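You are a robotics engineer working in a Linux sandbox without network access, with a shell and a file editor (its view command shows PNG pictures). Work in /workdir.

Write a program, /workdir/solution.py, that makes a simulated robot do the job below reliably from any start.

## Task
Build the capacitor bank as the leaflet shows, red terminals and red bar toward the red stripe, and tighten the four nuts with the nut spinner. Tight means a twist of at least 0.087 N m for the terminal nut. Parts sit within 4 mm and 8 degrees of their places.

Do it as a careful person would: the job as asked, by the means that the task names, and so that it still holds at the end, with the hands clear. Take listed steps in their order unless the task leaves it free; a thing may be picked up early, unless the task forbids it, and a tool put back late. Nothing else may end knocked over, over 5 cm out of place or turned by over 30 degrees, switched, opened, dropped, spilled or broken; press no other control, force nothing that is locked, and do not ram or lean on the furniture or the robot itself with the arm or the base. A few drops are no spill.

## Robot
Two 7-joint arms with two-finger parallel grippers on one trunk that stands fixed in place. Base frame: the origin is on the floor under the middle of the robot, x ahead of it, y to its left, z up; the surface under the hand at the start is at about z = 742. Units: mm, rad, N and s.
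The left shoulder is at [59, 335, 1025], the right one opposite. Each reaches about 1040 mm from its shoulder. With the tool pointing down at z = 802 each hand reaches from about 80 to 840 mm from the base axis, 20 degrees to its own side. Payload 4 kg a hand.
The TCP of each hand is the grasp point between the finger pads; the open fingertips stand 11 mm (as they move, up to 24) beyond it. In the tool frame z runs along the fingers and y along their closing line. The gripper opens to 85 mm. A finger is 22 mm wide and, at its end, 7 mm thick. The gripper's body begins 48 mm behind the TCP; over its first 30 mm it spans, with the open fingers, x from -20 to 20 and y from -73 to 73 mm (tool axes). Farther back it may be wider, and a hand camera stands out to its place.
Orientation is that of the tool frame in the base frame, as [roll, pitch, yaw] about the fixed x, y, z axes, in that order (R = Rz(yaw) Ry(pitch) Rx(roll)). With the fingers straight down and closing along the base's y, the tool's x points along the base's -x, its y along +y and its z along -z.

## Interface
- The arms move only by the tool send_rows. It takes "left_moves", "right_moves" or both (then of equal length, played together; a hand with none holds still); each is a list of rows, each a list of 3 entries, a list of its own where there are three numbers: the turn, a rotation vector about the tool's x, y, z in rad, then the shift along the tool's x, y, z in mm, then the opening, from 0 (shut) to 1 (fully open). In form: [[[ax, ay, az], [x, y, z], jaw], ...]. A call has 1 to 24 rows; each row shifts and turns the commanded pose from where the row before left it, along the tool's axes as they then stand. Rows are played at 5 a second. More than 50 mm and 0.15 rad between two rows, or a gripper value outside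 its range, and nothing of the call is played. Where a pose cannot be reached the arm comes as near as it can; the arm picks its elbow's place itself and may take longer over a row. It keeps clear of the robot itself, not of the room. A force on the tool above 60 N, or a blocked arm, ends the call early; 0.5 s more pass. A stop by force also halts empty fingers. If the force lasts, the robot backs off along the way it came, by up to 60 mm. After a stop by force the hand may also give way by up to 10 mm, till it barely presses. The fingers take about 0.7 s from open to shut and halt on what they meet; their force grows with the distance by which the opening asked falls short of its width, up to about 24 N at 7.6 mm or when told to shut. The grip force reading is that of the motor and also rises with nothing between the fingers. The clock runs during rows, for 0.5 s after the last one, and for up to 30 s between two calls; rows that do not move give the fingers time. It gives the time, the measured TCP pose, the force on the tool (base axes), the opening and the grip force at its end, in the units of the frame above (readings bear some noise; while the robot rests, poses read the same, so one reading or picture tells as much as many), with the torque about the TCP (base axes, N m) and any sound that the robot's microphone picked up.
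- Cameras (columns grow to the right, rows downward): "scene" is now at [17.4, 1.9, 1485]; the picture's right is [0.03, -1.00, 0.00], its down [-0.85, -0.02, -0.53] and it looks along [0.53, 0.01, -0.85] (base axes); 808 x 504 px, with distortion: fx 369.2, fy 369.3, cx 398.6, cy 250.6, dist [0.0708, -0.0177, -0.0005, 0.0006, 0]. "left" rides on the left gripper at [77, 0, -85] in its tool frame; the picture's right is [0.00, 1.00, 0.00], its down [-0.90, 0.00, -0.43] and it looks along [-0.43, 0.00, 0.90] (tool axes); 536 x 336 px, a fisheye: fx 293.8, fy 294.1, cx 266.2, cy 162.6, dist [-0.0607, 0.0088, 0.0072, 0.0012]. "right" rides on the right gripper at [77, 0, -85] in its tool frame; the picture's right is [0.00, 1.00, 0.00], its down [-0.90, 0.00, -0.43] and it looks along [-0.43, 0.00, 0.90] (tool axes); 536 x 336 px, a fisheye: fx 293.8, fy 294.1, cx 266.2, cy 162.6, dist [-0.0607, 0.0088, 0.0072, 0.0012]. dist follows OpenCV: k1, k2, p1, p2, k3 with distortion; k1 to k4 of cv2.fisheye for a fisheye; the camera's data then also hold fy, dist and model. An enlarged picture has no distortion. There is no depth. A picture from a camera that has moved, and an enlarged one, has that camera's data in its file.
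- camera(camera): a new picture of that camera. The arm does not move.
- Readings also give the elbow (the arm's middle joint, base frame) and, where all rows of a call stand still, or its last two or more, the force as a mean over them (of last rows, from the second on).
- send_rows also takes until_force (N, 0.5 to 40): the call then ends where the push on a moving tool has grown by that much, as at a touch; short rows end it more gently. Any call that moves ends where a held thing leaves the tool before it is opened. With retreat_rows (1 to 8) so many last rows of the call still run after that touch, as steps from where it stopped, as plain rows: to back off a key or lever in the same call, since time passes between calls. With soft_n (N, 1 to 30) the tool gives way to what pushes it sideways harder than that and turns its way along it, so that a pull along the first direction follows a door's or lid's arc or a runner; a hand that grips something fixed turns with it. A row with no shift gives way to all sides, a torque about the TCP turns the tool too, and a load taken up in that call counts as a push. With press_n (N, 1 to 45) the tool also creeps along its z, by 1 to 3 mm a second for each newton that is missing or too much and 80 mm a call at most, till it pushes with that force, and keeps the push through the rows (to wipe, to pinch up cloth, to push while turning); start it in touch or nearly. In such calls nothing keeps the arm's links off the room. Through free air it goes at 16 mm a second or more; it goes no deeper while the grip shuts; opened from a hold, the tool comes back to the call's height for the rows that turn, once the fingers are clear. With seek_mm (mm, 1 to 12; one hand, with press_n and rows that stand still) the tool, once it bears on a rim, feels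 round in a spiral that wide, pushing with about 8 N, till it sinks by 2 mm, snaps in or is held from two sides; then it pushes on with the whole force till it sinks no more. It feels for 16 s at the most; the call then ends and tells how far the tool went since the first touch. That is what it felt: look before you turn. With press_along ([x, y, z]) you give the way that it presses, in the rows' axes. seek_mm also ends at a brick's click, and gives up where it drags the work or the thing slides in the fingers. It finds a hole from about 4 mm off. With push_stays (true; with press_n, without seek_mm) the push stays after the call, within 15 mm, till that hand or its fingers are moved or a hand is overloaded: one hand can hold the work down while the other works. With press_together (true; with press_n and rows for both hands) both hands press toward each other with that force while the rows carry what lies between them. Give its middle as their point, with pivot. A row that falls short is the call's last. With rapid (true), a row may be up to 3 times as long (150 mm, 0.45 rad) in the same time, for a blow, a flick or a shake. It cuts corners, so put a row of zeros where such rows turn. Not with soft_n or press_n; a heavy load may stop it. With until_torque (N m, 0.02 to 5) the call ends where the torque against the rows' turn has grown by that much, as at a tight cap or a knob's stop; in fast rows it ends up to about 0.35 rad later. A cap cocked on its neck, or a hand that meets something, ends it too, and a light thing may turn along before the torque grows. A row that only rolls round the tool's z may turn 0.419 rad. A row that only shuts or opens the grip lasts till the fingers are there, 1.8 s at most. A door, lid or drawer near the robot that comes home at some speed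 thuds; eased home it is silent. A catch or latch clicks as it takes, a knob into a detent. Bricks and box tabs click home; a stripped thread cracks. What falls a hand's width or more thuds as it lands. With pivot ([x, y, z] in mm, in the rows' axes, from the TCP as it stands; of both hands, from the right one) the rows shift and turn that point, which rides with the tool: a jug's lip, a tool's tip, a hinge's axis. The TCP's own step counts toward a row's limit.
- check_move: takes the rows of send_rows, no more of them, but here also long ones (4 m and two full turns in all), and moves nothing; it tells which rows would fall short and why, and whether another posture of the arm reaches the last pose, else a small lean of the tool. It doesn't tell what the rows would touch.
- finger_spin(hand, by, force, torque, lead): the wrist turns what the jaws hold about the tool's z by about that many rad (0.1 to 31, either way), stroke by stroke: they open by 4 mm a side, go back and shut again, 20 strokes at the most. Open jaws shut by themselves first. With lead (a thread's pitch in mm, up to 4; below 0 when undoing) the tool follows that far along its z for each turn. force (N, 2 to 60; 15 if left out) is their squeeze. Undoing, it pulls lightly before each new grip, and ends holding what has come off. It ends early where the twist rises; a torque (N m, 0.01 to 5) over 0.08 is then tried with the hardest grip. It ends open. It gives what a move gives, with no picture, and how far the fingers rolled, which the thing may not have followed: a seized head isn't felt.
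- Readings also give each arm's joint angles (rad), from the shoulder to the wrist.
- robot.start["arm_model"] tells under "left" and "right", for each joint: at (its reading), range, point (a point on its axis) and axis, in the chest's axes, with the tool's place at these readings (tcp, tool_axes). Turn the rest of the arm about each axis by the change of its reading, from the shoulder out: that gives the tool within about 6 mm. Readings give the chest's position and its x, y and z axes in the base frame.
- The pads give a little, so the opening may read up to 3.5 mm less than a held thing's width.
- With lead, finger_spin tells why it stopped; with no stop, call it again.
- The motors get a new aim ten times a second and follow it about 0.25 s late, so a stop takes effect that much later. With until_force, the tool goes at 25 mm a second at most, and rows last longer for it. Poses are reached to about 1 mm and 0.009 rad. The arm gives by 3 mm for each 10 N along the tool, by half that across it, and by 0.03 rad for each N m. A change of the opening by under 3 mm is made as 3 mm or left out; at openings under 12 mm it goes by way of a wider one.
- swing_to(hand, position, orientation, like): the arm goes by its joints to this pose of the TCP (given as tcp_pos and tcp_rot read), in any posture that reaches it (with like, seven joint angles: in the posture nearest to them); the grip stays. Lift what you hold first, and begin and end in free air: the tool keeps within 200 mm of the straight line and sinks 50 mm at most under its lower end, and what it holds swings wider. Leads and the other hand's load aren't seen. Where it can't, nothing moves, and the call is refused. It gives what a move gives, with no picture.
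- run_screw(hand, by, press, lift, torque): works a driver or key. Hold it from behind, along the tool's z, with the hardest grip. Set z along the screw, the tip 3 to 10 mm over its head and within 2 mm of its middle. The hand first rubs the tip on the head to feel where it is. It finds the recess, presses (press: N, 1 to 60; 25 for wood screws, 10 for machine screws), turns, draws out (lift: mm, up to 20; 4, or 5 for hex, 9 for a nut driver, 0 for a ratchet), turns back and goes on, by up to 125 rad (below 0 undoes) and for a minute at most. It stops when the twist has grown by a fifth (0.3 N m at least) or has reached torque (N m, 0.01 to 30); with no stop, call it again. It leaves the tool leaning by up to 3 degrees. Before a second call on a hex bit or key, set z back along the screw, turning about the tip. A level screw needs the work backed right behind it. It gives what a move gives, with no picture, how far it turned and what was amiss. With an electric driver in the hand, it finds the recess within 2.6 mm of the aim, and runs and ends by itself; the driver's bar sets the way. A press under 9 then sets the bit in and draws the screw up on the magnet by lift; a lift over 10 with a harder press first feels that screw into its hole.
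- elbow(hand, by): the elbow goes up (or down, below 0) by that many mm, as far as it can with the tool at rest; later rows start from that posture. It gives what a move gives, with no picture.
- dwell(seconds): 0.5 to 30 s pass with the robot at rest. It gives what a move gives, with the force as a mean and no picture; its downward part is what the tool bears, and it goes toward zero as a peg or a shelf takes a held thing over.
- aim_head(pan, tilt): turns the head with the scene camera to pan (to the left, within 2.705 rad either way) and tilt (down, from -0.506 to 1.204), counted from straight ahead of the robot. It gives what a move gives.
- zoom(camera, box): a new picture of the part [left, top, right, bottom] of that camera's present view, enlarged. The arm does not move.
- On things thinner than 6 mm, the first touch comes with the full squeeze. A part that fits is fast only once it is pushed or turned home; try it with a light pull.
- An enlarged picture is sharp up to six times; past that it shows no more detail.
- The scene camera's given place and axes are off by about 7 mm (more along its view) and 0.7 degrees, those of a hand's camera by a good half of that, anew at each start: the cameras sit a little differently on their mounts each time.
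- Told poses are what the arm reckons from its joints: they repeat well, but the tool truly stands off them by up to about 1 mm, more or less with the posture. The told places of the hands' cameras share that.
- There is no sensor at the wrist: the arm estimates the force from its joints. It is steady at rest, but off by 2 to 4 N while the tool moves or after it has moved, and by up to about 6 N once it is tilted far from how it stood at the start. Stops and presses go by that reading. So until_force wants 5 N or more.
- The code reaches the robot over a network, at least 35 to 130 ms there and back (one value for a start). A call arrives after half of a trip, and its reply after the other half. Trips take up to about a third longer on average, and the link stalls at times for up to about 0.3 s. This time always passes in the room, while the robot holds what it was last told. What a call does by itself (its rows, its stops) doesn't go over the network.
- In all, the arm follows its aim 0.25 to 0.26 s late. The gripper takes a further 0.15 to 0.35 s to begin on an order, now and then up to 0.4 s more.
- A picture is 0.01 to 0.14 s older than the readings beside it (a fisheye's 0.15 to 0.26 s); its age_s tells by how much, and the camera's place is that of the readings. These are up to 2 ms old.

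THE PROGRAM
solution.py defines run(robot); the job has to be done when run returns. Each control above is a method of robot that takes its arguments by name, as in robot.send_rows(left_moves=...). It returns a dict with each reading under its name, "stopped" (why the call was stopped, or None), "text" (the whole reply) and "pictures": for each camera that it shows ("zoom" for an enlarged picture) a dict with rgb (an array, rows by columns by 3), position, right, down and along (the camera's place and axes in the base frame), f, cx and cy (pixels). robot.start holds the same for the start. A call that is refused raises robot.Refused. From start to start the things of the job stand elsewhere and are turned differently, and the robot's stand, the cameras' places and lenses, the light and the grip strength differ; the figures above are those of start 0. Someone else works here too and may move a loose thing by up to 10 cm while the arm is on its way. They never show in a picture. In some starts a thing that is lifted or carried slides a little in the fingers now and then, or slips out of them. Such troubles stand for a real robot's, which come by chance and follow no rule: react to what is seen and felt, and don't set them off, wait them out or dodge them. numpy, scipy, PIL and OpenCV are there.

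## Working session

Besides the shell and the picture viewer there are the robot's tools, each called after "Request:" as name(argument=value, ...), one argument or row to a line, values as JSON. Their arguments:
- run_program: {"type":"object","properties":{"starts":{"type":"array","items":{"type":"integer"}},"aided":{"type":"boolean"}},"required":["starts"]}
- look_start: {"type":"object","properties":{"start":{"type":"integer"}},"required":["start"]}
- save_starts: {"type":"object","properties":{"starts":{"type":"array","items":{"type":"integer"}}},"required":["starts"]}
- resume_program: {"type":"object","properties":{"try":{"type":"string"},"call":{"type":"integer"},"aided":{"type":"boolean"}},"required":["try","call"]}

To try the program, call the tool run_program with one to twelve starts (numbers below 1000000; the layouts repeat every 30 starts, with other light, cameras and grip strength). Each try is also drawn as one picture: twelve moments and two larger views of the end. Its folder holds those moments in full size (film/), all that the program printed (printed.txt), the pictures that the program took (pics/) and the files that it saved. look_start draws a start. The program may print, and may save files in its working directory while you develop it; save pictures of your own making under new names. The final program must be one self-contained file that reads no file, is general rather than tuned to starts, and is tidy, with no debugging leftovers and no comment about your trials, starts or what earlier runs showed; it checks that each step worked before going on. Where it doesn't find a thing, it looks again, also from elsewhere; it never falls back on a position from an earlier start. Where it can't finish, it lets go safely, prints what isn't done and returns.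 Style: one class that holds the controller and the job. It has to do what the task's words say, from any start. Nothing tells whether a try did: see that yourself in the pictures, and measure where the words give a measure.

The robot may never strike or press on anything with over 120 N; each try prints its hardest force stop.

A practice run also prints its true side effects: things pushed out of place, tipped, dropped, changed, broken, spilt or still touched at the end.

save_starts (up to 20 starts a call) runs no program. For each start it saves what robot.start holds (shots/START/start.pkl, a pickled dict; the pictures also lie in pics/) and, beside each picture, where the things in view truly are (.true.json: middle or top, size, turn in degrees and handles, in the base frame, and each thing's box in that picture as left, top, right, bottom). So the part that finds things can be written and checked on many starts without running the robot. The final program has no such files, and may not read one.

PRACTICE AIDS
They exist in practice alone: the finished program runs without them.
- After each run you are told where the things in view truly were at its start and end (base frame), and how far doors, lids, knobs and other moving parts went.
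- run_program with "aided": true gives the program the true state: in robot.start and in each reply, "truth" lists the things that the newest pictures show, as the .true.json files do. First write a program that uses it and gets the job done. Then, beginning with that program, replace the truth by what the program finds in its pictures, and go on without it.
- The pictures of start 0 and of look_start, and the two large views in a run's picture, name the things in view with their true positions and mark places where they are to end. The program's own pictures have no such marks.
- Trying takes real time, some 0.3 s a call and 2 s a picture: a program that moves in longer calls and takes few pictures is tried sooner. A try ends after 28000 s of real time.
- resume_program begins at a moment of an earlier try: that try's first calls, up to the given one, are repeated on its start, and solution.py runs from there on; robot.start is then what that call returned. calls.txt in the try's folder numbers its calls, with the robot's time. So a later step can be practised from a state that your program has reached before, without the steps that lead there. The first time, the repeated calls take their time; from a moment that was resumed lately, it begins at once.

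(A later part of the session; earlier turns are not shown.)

```bash
cd /workdir && sed -n 1250,1688p solution.py
```

```text
                self.pick(name, way)
                return way
            if name not in STUDS:
                self.relocate(name, ways)
            elif self.things[name][2, 3] > TABLE + CAN_TOP:
                self.take_off_bar(name)
            else:
                self.relocate_nut(name)
        raise RuntimeError(f"the {name} will not stand within reach")

    # Building the bank

    def seats(self, name):
        """The poses in which a part sits rightly in the bank."""
        plate = self.things["plate"]
        if name in CAPACITORS:
            return [plate @ flat(RINGS[CAPACITORS.index(name)], 0, PLATE_TOP)]
        height = plate[2, 3] + PLATE_TOP
        if name == "barrier":
            first, second = (self.things[capacitor][:2, 3] for capacitor in CAPACITORS)
            yaw = np.arctan2(*(second - first)[::-1])
            return [flat(*(first + second) / 2, height + CAN_TOP, yaw + turn) for turn in (0, np.pi)]
        barrier = self.things["barrier"]
        yaw = yaw_of(barrier) + np.pi * (np.cos(yaw_of(barrier) - yaw_of(plate)) < 0) + np.pi * BARS.index(name)
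        return [flat(*barrier[:2, 3], height + COLLAR_TOP, yaw) @ flat(0, ROWS[0], 0)]

    def stud(self, nut):
        """The frame on the tip of the stud that a nut belongs on."""
        plate = self.things["plate"]
        return flat(*self.things["barrier"][:2, 3], plate[2, 3], yaw_of(plate)) @ flat(*STUDS[nut], PLATE_TOP + STUD_TOP)

    def sees(self, hand, goal, names, looks=5):
        """Measures the named things of the bank from over goal, a little aside so that what is held does not hide them."""
        stations = [goal @ frame(shift) for shift in ((-70, 0, 0), (-50, 70, 0), (-50, -70, 0), (0, 80, 0), (0, -80, 0))]
        missing = list(names)
        for station in sorted(stations, key=lambda pose: bearing(hand, pose[:3, 3])[0] > reach(self.cruise(hand)))[:looks]:
            self.travel(hand, station)
            missing = [name for name in missing if not self.inspect(hand, name)]
            if not missing:
                return True
        return False

    def aim(self, hand, goal, names):
        if not self.sees(hand, goal, names):
            raise RuntimeError(f"the {' or the '.join(names)} is not seen in its place")

    def confirm(self, hand, name, seat):
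        """Looks whether a part that was let go of here sits in its seat; if so, it counts as mounted.

        A nut is only judged from above, since a bare stud looks much like one from the side.
        """
        last_seen, self.things[name] = self.things[name], seat
        if not (self.inspect(hand, name) or self.sees(hand, self.tool(hand), [name], 1 if name in STUDS else 5)):
            self.things[name] = last_seen
        elif apart(seat, self.things[name]) < 3.5 and (name in STUDS or abs(yaw_of(inv(seat) @ self.things[name])) < np.radians(7.5)):
            self.mounted.append(name)
        return name in self.mounted

    def already_in(self, name, seat):
        """Whether a part that slipped out over the bank has come down in its seat."""
        if name not in self.things or apart(self.things[name], seat) > 20:
            return False
        hand = self.nearer_hand(seat[:3, 3])
        self.hover(hand, seat[:3, 3], 60)
        return self.confirm(hand, name, seat)

    def insert(self, hand, seat):
        """Lowers the held part into its seat."""
        name = self.held[hand].name
        entry = SEATING[kind_of(name)][0]
        self.travel(hand, seat @ inv(self.held[hand].frame))
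        for _ in range(3):
            self.move(hand, lifted(seat @ inv(self.held[hand].frame), entry + 18), 25)
            goal = seat @ inv(self.check_hold(hand))
            self.settle(hand, lifted(goal, entry + 2.5))
            if self.approach(hand, lifted(goal, -3)) > 5.5:
                self.play(hand, [self.tool(hand)] * 3, press_n=8, seek_mm=3)
            if self.tool(hand)[2, 3] - goal[2, 3] < 2.5:
                return
        self.move(hand, lifted(self.tool(hand), entry + 18), 10)
        raise RuntimeError(f"the {name} would not go into its place")

    def install(self, name):
        """Takes a part from the mat and sets it into the bank."""
        kind = kind_of(name)
        if self.already_in(name, self.seats(name)[0]):
            return
        hand, grasp, goal = self.fetch(name, ways_to(kind, self.seats(name)))
        self.aim(hand, goal, {"capacitor": ["plate"], "barrier": CAPACITORS}.get(kind, ["barrier"]))
        seat = min(self.seats(name), key=lambda pose: norm(turn_of(inv(goal) @ pose @ grasp.frame)))
        self.insert(hand, seat)
        self.let_go(hand, SEATING[kind][1])
        if not self.confirm(hand, name, seat):
            raise RuntimeError(f"the {name} does not sit in its place")

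    def turn(self, hand, tip, by, step, wobble=0.0, **options):
        """Turns the hand clockwise about tip from where it stands, step rad a row; tip spirals out by wobble and in again."""
        parts = np.linspace(0, 1, 3 + int(abs(by) / step))[1:]
        shifts = wobble * np.sin(np.pi * parts) * np.array([np.cos(3.6 * by * parts), np.sin(3.6 * by * parts), 0 * parts])
        return self.play(hand, [self.tool(hand) @ frame(tip + shift, (0, 0, by * part)) @ frame(-tip)
                                for part, shift in zip(parts, shifts.T)], **options)

    def turn_from(self, hand, start):
        """How far the hand has turned clockwise since start."""
        return (yaw_of(start) - yaw_of(self.tool(hand)) + 0.4) % (2 * np.pi) - 0.4

    def nut_ways(self, nut):
        """The ways of holding a nut midway through half a turn on its stud, the fingers' short side toward the next stud."""
        stud, ways = self.stud(nut), []
        for hand in HANDS:
            outward = wrap(yaw_of(stud) + np.copysign(np.pi / 2, STUDS[nut][1]) - bearing(hand, stud[:3, 3])[1])
            roll, aside = (outward, -NUT_ASIDE) if abs(outward) < np.pi / 2 else (wrap(outward + np.pi), NUT_ASIDE)
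            ways += [Way(hand, grasp, rolled(hand, stud[:3, 3], roll, inv(grasp.frame)[:3, 3]))
                     for grasp in GRASPS["nut"] if np.isclose(inv(grasp.frame)[0, 3], aside)]
        return ways

    def start_nut(self, nut):
        """Takes a nut, sets it on its stud and gives it its first two half turns with the fingers."""
        if self.already_in(nut, lifted(self.stud(nut), -2)):
            return
        if self.held:
            self.lay_spinner_back()
        hand, _, goal = self.fetch(nut, self.nut_ways(nut))
        first, last = np.clip(roll_of(hand, goal) + np.array([np.pi, -np.pi]) / 2, -2.9, 2.9)
        self.things["stud"] = self.stud(nut)
        self.aim(hand, rolled(hand, goal[:3, 3], first, np.zeros(3)), ["stud"])
        stud = self.things.pop("stud")
        start = rolled(hand, stud[:3, 3], first, self.held[hand].frame[:3, 3])
        self.travel(hand, start)
        self.move(hand, lifted(start, 25))
        if self.check_hold(hand)[2, 2] > -0.99:
            raise RuntimeError(f"the {nut} sits askew in the fingers")
        tip = self.held[hand].frame[:3, 3]
        start = rolled(hand, stud[:3, 3], first, tip)
        self.settle(hand, lifted(start, 3))
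        self.approach(hand, lifted(start, -4), 5)
        self.play(hand, [lifted(start, self.tool(hand)[2, 3] - start[2, 3])] * 3, press_n=5)
        self.turn(hand, tip, first - last, 0.24, press_n=5, until_torque=0.25)
        self.turned[nut] = self.turn_from(hand, start)
        again = lifted(start, self.tool(hand)[2, 3] - start[2, 3])
        self.release(hand, 5)
        self.move(hand, lifted(self.tool(hand), 9))
        self.turn(hand, tip, -self.turn_from(hand, start), 0.38)
        self.settle(hand, lifted(again, 7))
        if self.approach(hand, again, 6) < 2 and self.grip(hand, 0) > 8:
            self.turn(hand, tip, first - last, 0.24, press_n=5, until_torque=0.25)
            self.turned[nut] += self.turn_from(hand, start)
        self.grip(hand, 15)
        self.move(hand, lifted(self.tool(hand), 30), 15)
        if not self.confirm(hand, nut, lifted(stud, -2)):
            raise RuntimeError(f"the {nut} is not on its stud")

    def straighten(self, name):
        """Turns a capacitor back in its ring, since turning its nuts drags it clockwise.

        Before the tightening it is set a little the other way; after it only the play of the whole bank is left.
        """
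        target, near_enough, most = np.radians((0, 4, 3) if self.tight else (3, 2, 12))
        nuts = [nut for row in ROWS for nut in STUDS if STUDS[nut] == (RINGS[CAPACITORS.index(name)], row)]
        hand, grasp = easiest_across(self.seats(name)[0], 62 + fingertip(50))
        self.use(hand)
        self.opening[hand] = 64
        for tries_left in (2, 1, 0):
            self.aim(hand, self.seats(name)[0] @ grasp, ["plate"] + nuts)
            plate, first, second = self.things["plate"], *(self.things[nut][:2, 3] for nut in nuts)
            twist = wrap(np.arctan2(*(second - first)[::-1]) - np.pi / 2 - yaw_of(plate))
            if abs(twist - target) < near_enough or (not tries_left and abs(twist) < np.radians(7.5)):
                return
            if tries_left:
                middle = flat(*(first + second) / 2, plate[2, 3] + PLATE_TOP, yaw_of(plate))
                before, after = (middle @ flat(0, 0, 0, half * np.clip(twist - target, -most, most)) @ grasp for half in (0.5, -0.5))
                self.travel(hand, before)
                self.settle(hand, lifted(before, 45))
                if self.approach(hand, before) < 2:
                    self.settle(hand, before)
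                    self.grip(hand, 0)
                    self.play(hand, between(self.tool(hand), after, 5, 0.03))
                    self.grip(hand, 64)
                self.move(hand, lifted(self.tool(hand), 55), 15)
        raise RuntimeError(f"the {name} stands turned in its ring")

    # The nut spinner: one hand, the server, picks it up by its collar; the other, the driver, takes its handle from behind.

    def drives(self, hand):
        return hand in self.held and self.held[hand].name == "spinner" and self.held[hand].frame[2, 0] > 0.7

    def serving_pose(self, server, back=0.0):
        """The server's level pose while the spinner, socket down and beside the bank, changes hands; or that many mm behind it."""
        y = -80 if self.things["plate"][1, 3] > -25 else 30
        return backed(downward(410, y, TABLE + 288, SIDE[server] * np.radians(100)) @ frame(turn=(0, -np.pi / 2, 0)), back)

    def waiting_pose(self, server):
        """The server's downward pose before and after that, clear of the driver."""
        return self.serving_pose(server, 250) @ frame(turn=(0, np.pi / 2, 0))

    def hand_over(self, taker, grasp, goal):
        """Shuts the taker's fingers on the spinner at goal; only if they have it, the other hand lets go and draws back."""
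        giver = other_hand(taker)
        if self.approach(taker, goal) > 5:
            raise RuntimeError("the fingers met something on their way to the spinner")
        self.settle(taker, goal)
        if abs(self.grip(taker, 0) - grasp.width) > 4:
            raise RuntimeError("the spinner did not change hands")
        self.held[taker] = Hold(self.held.pop(giver).name, inv(grasp.frame), self.width(taker))
        self.grip(giver, grasp.opening)
        self.move(giver, backed(self.tool(giver), 70), 20)

    def take_spinner(self):
        """Gets the spinner into the driver's hand, and returns that hand."""
        for hand in filter(self.drives, HANDS):
            return hand
        distance = {hand: bearing(hand, self.things["plate"][:3, 3])[0] for hand in HANDS}
        driver = "left" if distance["left"] < max(590, distance["right"]) else "right"
        server = other_hand(driver)
        self.fetch("spinner", [Way(server, GRASPS["spinner"][0], self.waiting_pose(server))])
        self.travel(server, self.waiting_pose(server))
        self.move(server, self.serving_pose(server))
        spinner = self.tool(server) @ self.check_hold(server)
        grasp = min(DRIVING_GRASPS, key=lambda option: abs(roll_of(driver, spinner @ option.frame)))
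        self.opening[driver] = grasp.opening
        self.travel(driver, backed(spinner @ grasp.frame, 75))
        self.move(driver, backed(spinner @ grasp.frame, 75))
        self.hand_over(driver, grasp, spinner @ grasp.frame)
        self.move(server, self.waiting_pose(server))
        self.park(server)
        return driver

    def give_spinner_back(self, driver):
        """Hands the spinner back to the server, which lays it where it lay or, if it cannot reach there, aside."""
        server, grasp = other_hand(driver), GRASPS["spinner"][0]
        spinner = self.serving_pose(server) @ inv(grasp.frame)
        self.use(driver)
        self.travel(driver, spinner @ inv(self.held[driver].frame))
        self.move(driver, spinner @ inv(self.check_hold(driver)))
        self.opening[server] = grasp.opening
        self.travel(server, self.waiting_pose(server))
        self.move(server, self.serving_pose(server, 70))
        self.hand_over(server, grasp, self.serving_pose(server))
        self.park(driver)
        self.move(server, self.waiting_pose(server))
        if ease_of(server, self.spinner_home @ grasp.frame) > 0:
            self.put_down(server, self.spinner_home)
        else:
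            self.survey("holder")
            self.lay_aside(server)

    def lay_spinner_back(self):
        """Sees to it that the spinner lies where it lay."""
        for hand in filter(self.drives, HANDS):
            self.give_spinner_back(hand)
        for _ in range(3):
            self.find("spinner")
            miss = inv(self.spinner_home) @ self.things["spinner"]
            if norm(miss[:3, 3]) < 25 and abs(yaw_of(miss)) < 0.25:
                return
            self.put_down(self.fetch("spinner", ways_to("spinner", [self.spinner_home])).hand, self.spinner_home)
        raise RuntimeError("the spinner is not back in its place")

    # Tightening

    def note_idle_twist(self, hand):
        self.idle_twists[hand].append(self.readings[hand + "_wrist_torque"][2])

    def twist(self, hand):
        """The twist on the spinner: its noisy reading less what that reads without a load."""
        return self.readings[hand + "_wrist_torque"][2] - np.mean(self.idle_twists[hand])

    def tip(self, hand):
        """The middle of the socket's rim in the tool's frame."""
        return place(self.held[hand].frame, SPINNER_TIP)

    def rim_height(self, hand):
        """How far the socket's rim is above the bars."""
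        return place(self.tool(hand), self.tip(hand))[2] - self.things["plate"][2, 3] - BAR_TOP

    def gap(self, nut):
        """How far a nut is still above its bar, going by how far it has been turned."""
        return max(THREAD - self.turned[nut], 0) / (2 * np.pi)

    def feel_length(self, hand):
        """Sets the socket on the red bar's tab, to feel how far the spinner stands out; pictures do not show that well."""
        tab = place(self.seats("red bar")[0], TAB_TIP)
        self.travel(hand, rolled(hand, tab, WOUND_ROLL, self.tip(hand)))
        self.check_hold(hand)
        goal = rolled(hand, tab, WOUND_ROLL, self.tip(hand))
        self.move(hand, lifted(goal, 18), 15)
        if self.approach(hand, lifted(goal, -15), 6, 3) < 1:
            raise RuntimeError("the socket did not meet the bar's tab")
        self.play(hand, [self.tool(hand)] * 4, press_n=PUSH)
        longer = self.rim_height(hand) - TAB_TIP[2] + BAR_THICKNESS
        self.held[hand] = self.held[hand]._replace(frame=frame((0, 0, longer)) @ self.held[hand].frame)

    def proves_tight(self, hand, nut, start):
        """Turns on in small steps until the twist's mean is clearly high or low; it takes more to believe it of a nut that is not yet due."""
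        twists = []
        while len(twists) < 30 and self.turn_from(hand, start) < STROKE + 0.2:
            self.turn(hand, self.tip(hand), 0.04, 0.1, press_n=PUSH + 3)
            twists.append(self.twist(hand))
            early = self.turned[nut] + self.turn_from(hand, start) < THREAD + 0.3
            if len(twists) >= 7 and np.mean(twists[-7:]) > TIGHT + 0.12 * early:
                print(f"Tightened {nut} with {np.mean(twists[-7:]):.2f} N m.")
                return True
            if len(twists) >= 4 and np.mean(twists[-4:]) < 0.1:
                break
        return False

    def draw_off(self, hand):
        """Lifts the socket off the nut, rocking it within its play: while it bears on the nut's corners, it takes the bank along.

        Two pictures tell whether the bank has stayed down; if not, it is set down again.
        """
        tip, parts = self.tip(hand), np.linspace(0, 1, 22)[1:]
        for turn in (-SLACK, -0.08, 0.16, -0.08) + (-0.12, 0.24, -0.12) * 3:
            self.turn(hand, tip, turn, 0.1, press_n=PUSH)
            bottom = self.tool(hand)
            socket = place(bottom, tip)
            before = self.look(hand, socket, 40)
            self.play(hand, [lifted(bottom, 4 + 13 * part) @ frame(tip, (0, 0, 0.07 * np.sin(6 * np.pi * part))) @ frame(-tip) for part in parts])
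            if rise_between(before, self.look(hand, socket, 40), socket) < 5:
                return
            self.play(hand, between(self.tool(hand), bottom, 4, 1))
        raise RuntimeError("the socket does not come off the nut")

    def stroke(self, hand, nut, start):
        """Sets the socket on the nut and turns until the stroke ends or the nut is tight; tells whether the socket sat as it should.

        If it stands on the nut, it circles a little to find the flats; till then it turns a loose nut by friction.
        """
        self.approach(hand, lifted(start, -13), 5, 2)
        for _ in range(5):
            left, wobble = STROKE - self.turn_from(hand, start), 1.2 * (self.rim_height(hand) > NUT_HEIGHT / 2)
            if nut not in self.tight and left > 0.2:
                limit = float(np.clip(TIGHT + 0.04 - self.twist(hand), 0.1, 0.4))
                if self.turn(hand, self.tip(hand), left, 0.25, wobble, press_n=PUSH, until_torque=limit) and self.proves_tight(hand, nut, start):
                    self.tight.append(nut)
        self.turned[nut] += self.turn_from(hand, start) - SLACK
        rim = self.rim_height(hand)
        self.draw_off(hand)
        self.play(hand, between(self.tool(hand), lifted(self.tool(hand), 8), 8, 1))
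        self.note_idle_twist(hand)
        return abs(rim) < 2 or (self.gap(nut) > 0 and abs(rim - self.gap(nut) - NUT_HEIGHT) < 2)

    def tighten(self, nut):
        """Runs a started nut down with the spinner until it is tight, measuring nut and spinner anew every few strokes."""
        if nut not in self.mounted:
            self.start_nut(nut)
        hand = self.take_spinner()
        self.use(hand)
        for _ in range(8):
            self.feel_length(hand)
            self.things[nut][2, 3] = self.things["plate"][2, 3] + BAR_TOP + self.gap(nut)
            if not self.sees(hand, rolled(hand, self.things[nut][:3, 3], WOUND_ROLL, self.tip(hand)), [nut]):
                self.mounted.remove(nut)
                raise RuntimeError(f"the {nut} is not seen on its stud")
            over_nut = np.r_[self.things[nut][:2, 3], self.stud(nut)[2, 3] + 4]
            self.travel(hand, rolled(hand, over_nut, WOUND_ROLL, self.tip(hand)))
            self.check_hold(hand)
            start = rolled(hand, over_nut, WOUND_ROLL, self.tip(hand))
            for height in (15, 10, 6, 3):
                self.move(hand, lifted(start, height))
                self.note_idle_twist(hand)
            for _ in range(5):
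                sound = self.stroke(hand, nut, start)
                if nut in self.tight:
                    return
                if not sound:
                    break
                self.turn(hand, self.tip(hand), -self.turn_from(hand, start), 0.38)
                self.move(hand, lifted(start, 1))
                self.note_idle_twist(hand)
        self.give_spinner_back(hand)
        raise RuntimeError(f"the {nut} would not get tight")

    # The job

    def prepare(self):
        """Looks over the table, fits both hands' cameras to the empty plate, and the head's camera to theirs."""
        for hand in reversed(HANDS):
            self.find("plate", [hand])
        self.survey()
        position, camera = self.things["plate"][:3, 3], self.overview["camera"]
        score, glimpse = search(self.overview, "plate", position[:2] - 25, position[:2] + 25, position[2])[0]
        if score > 0.45:
            self.correction["scene"] = inv(camera) @ frame(position - glimpse[:3, 3]) @ camera
            self.survey()

    def clear_hands(self):
        """Takes both hands aside, empty ones first, and has them lay down whatever they hold but the spinner's handle."""
        for hand in HANDS:
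            if hand not in self.held and self.tool(hand)[2, 3] < PARKED - 10:
                if not self.opening[hand]:
                    self.grip(hand, self.width(hand) + 10)
                self.play(hand, between(self.tool(hand), backed(self.tool(hand), 70), 20, 0.13))
        for hand in sorted(HANDS, key=lambda each: (each in self.held, -self.tool(each)[2, 2])):
            if self.tool(hand)[2, 2] > -0.9 and self.tool(hand)[2, 3] > CRUISE + 40:
                self.move(hand, self.waiting_pose(hand))
            self.park(hand)
        for hand in HANDS:
            if hand in self.held and not self.drives(hand):
                self.survey("holder")
                self.lay_aside(hand)

    def finish(self):
        """Leaves both hands empty and clear of everything."""
        self.clear_hands()
        if self.held:
            self.lay_spinner_back()
        for hand in HANDS:
            self.park(hand)

    def attempt(self, trials, step, *arguments):
        """Tries a step, beginning afresh after each trouble; tells whether it worked."""
        for trial in range(trials):
            try:
                if trial:
                    self.clear_hands()
                if trial and step not in (self.prepare, self.finish):
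                    self.find("plate")
                step(*arguments)
                return True
            except (RuntimeError, self.robot.Refused) as trouble:
                print("Trouble:", trouble)
        return False

    def work(self):
        steps = [("finding the plate", 4, self.prepare)]
        steps += [(f"mounting the {name}", 8, self.install, name) for name in CAPACITORS + ("barrier",) + BARS]
        steps += [(f"starting {nut}", 8, self.start_nut, nut) for nut in STUDS]
        straightening = [(f"straightening the {name}", 2, self.straighten, name) for name in CAPACITORS]
        steps += straightening + [(f"tightening {nut}", 8, self.tighten, nut) for nut in STUDS]
        steps += [("laying the spinner back", 8, self.lay_spinner_back)] + straightening
        while steps and self.attempt(*steps[0][1:]):
            steps.pop(0)
        undone = [step[0] for step in steps] + ([] if self.attempt(4, self.finish) else ["clearing the hands"])
        print("Not done: " + "; ".join(undone) if undone else "The bank is built and its four nuts are tight.")


def run(robot):
    Builder(robot).work()
```

```bash
cd /workdir && ls -d */032* */*032* 2>/dev/null | sort -u | head -20; for d in $(find . -path '*032*' -name printed.txt | sort); do echo "== $d"; grep -v '^$' $d | cut -c1-150 | uniq -c | head -24; done
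```

```text
runs/032_start27
runs/032_start28
runs/032_start29
runs/032_start423
runs/032_start425
runs/032_start427
runs/032_start430
runs/032_start433
runs/032_start434
runs/032_start437
runs/032_start441
runs/032_start444
== ./runs/032_start27/printed.txt
      1 Trouble: the blue bar would not go into its place
      1 Tightened nut 1 with 0.23 N m.
      1 Tightened nut 2 with 0.23 N m.
      1 Tightened nut 3 with 0.23 N m.
      1 Tightened nut 4 with 0.23 N m.
      1 The bank is built and its four nuts are tight.
== ./runs/032_start28/printed.txt
      1 Trouble: the red bar is not where it was
      3 Trouble: the blue bar has slipped out of the left hand
      1 Trouble: the fingers did not get hold of the nut 4
      1 Trouble: the nut 4 is not on its stud
      6 Trouble: the fingers met something on their way to the nut 4
      1 Not done: starting nut 4; straightening the capacitor 1; straightening the capacitor 2; tightening nut 1; tightening nut 2; tightening nut 3; tighteni
== ./runs/032_start29/printed.txt
      1 Tightened nut 1 with 0.36 N m.
      1 Tightened nut 2 with 0.22 N m.
      1 Tightened nut 3 with 0.24 N m.
      1 Tightened nut 4 with 0.23 N m.
      1 The bank is built and its four nuts are tight.
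== ./runs/032_start423/printed.txt
      2 Trouble: the nut 1 has slipped out of the left hand
      8 Trouble: the nut 3 is nowhere to be seen
      1 Not done: starting nut 3; starting nut 4; straightening the capacitor 1; straightening the capacitor 2; tightening nut 1; tightening nut 2; tightening
== ./runs/032_start425/printed.txt
      1 Tightened nut 1 with 0.23 N m.
      1 Tightened nut 2 with 0.25 N m.
      1 Tightened nut 3 with 0.23 N m.
      1 Tightened nut 4 with 0.22 N m.
      1 The bank is built and its four nuts are tight.
== ./runs/032_start427/printed.txt
      1 Trouble: the red bar would not go into its place
      1 Tightened nut 1 with 0.25 N m.
      1 Tightened nut 2 with 0.24 N m.
      1 Tightened nut 3 with 0.23 N m.
      1 Tightened nut 4 with 0.23 N m.
      1 The bank is built and its four nuts are tight.
== ./runs/032_start430/printed.txt
      1 Trouble: the red bar is not where it was
      1 Tightened nut 1 with 0.23 N m.
      1 Tightened nut 2 with 0.29 N m.
      1 Tightened nut 3 with 0.24 N m.
      1 Tightened nut 4 with 0.27 N m.
      1 The bank is built and its four nuts are tight.
== ./runs/032_start433/printed.txt
      1 Tightened nut 1 with 0.23 N m.
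      1 Tightened nut 2 with 0.25 N m.
      1 Tightened nut 3 with 0.27 N m.
      1 Tightened nut 4 with 0.23 N m.
      1 The bank is built and its four nuts are tight.
== ./runs/032_start434/printed.txt
      1 Trouble: the blue bar is not where it was
      1 Tightened nut 1 with 0.23 N m.
      1 Tightened nut 2 with 0.22 N m.
      1 Tightened nut 3 with 0.23 N m.
      1 Trouble: it found no way there; nothing moved
      1 Tightened nut 4 with 0.24 N m.
      1 The bank is built and its four nuts are tight.
== ./runs/032_start437/printed.txt
      1 Tightened nut 1 with 0.25 N m.
      1 Tightened nut 2 with 0.23 N m.
      1 Tightened nut 3 with 0.23 N m.
      1 Tightened nut 4 with 0.27 N m.
      1 The bank is built and its four nuts are tight.
== ./runs/032_start441/printed.txt
      1 Tightened nut 1 with 0.23 N m.
      1 Tightened nut 2 with 0.27 N m.
      1 Tightened nut 3 with 0.22 N m.
      1 Tightened nut 4 with 0.35 N m.
      1 The bank is built and its four nuts are tight.
== ./runs/032_start444/printed.txt
      1 Tightened nut 1 with 0.23 N m.
      1 Tightened nut 2 with 0.29 N m.
      1 Tightened nut 3 with 0.23 N m.
      1 Tightened nut 4 with 0.24 N m.
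      1 The bank is built and its four nuts are tight.
```

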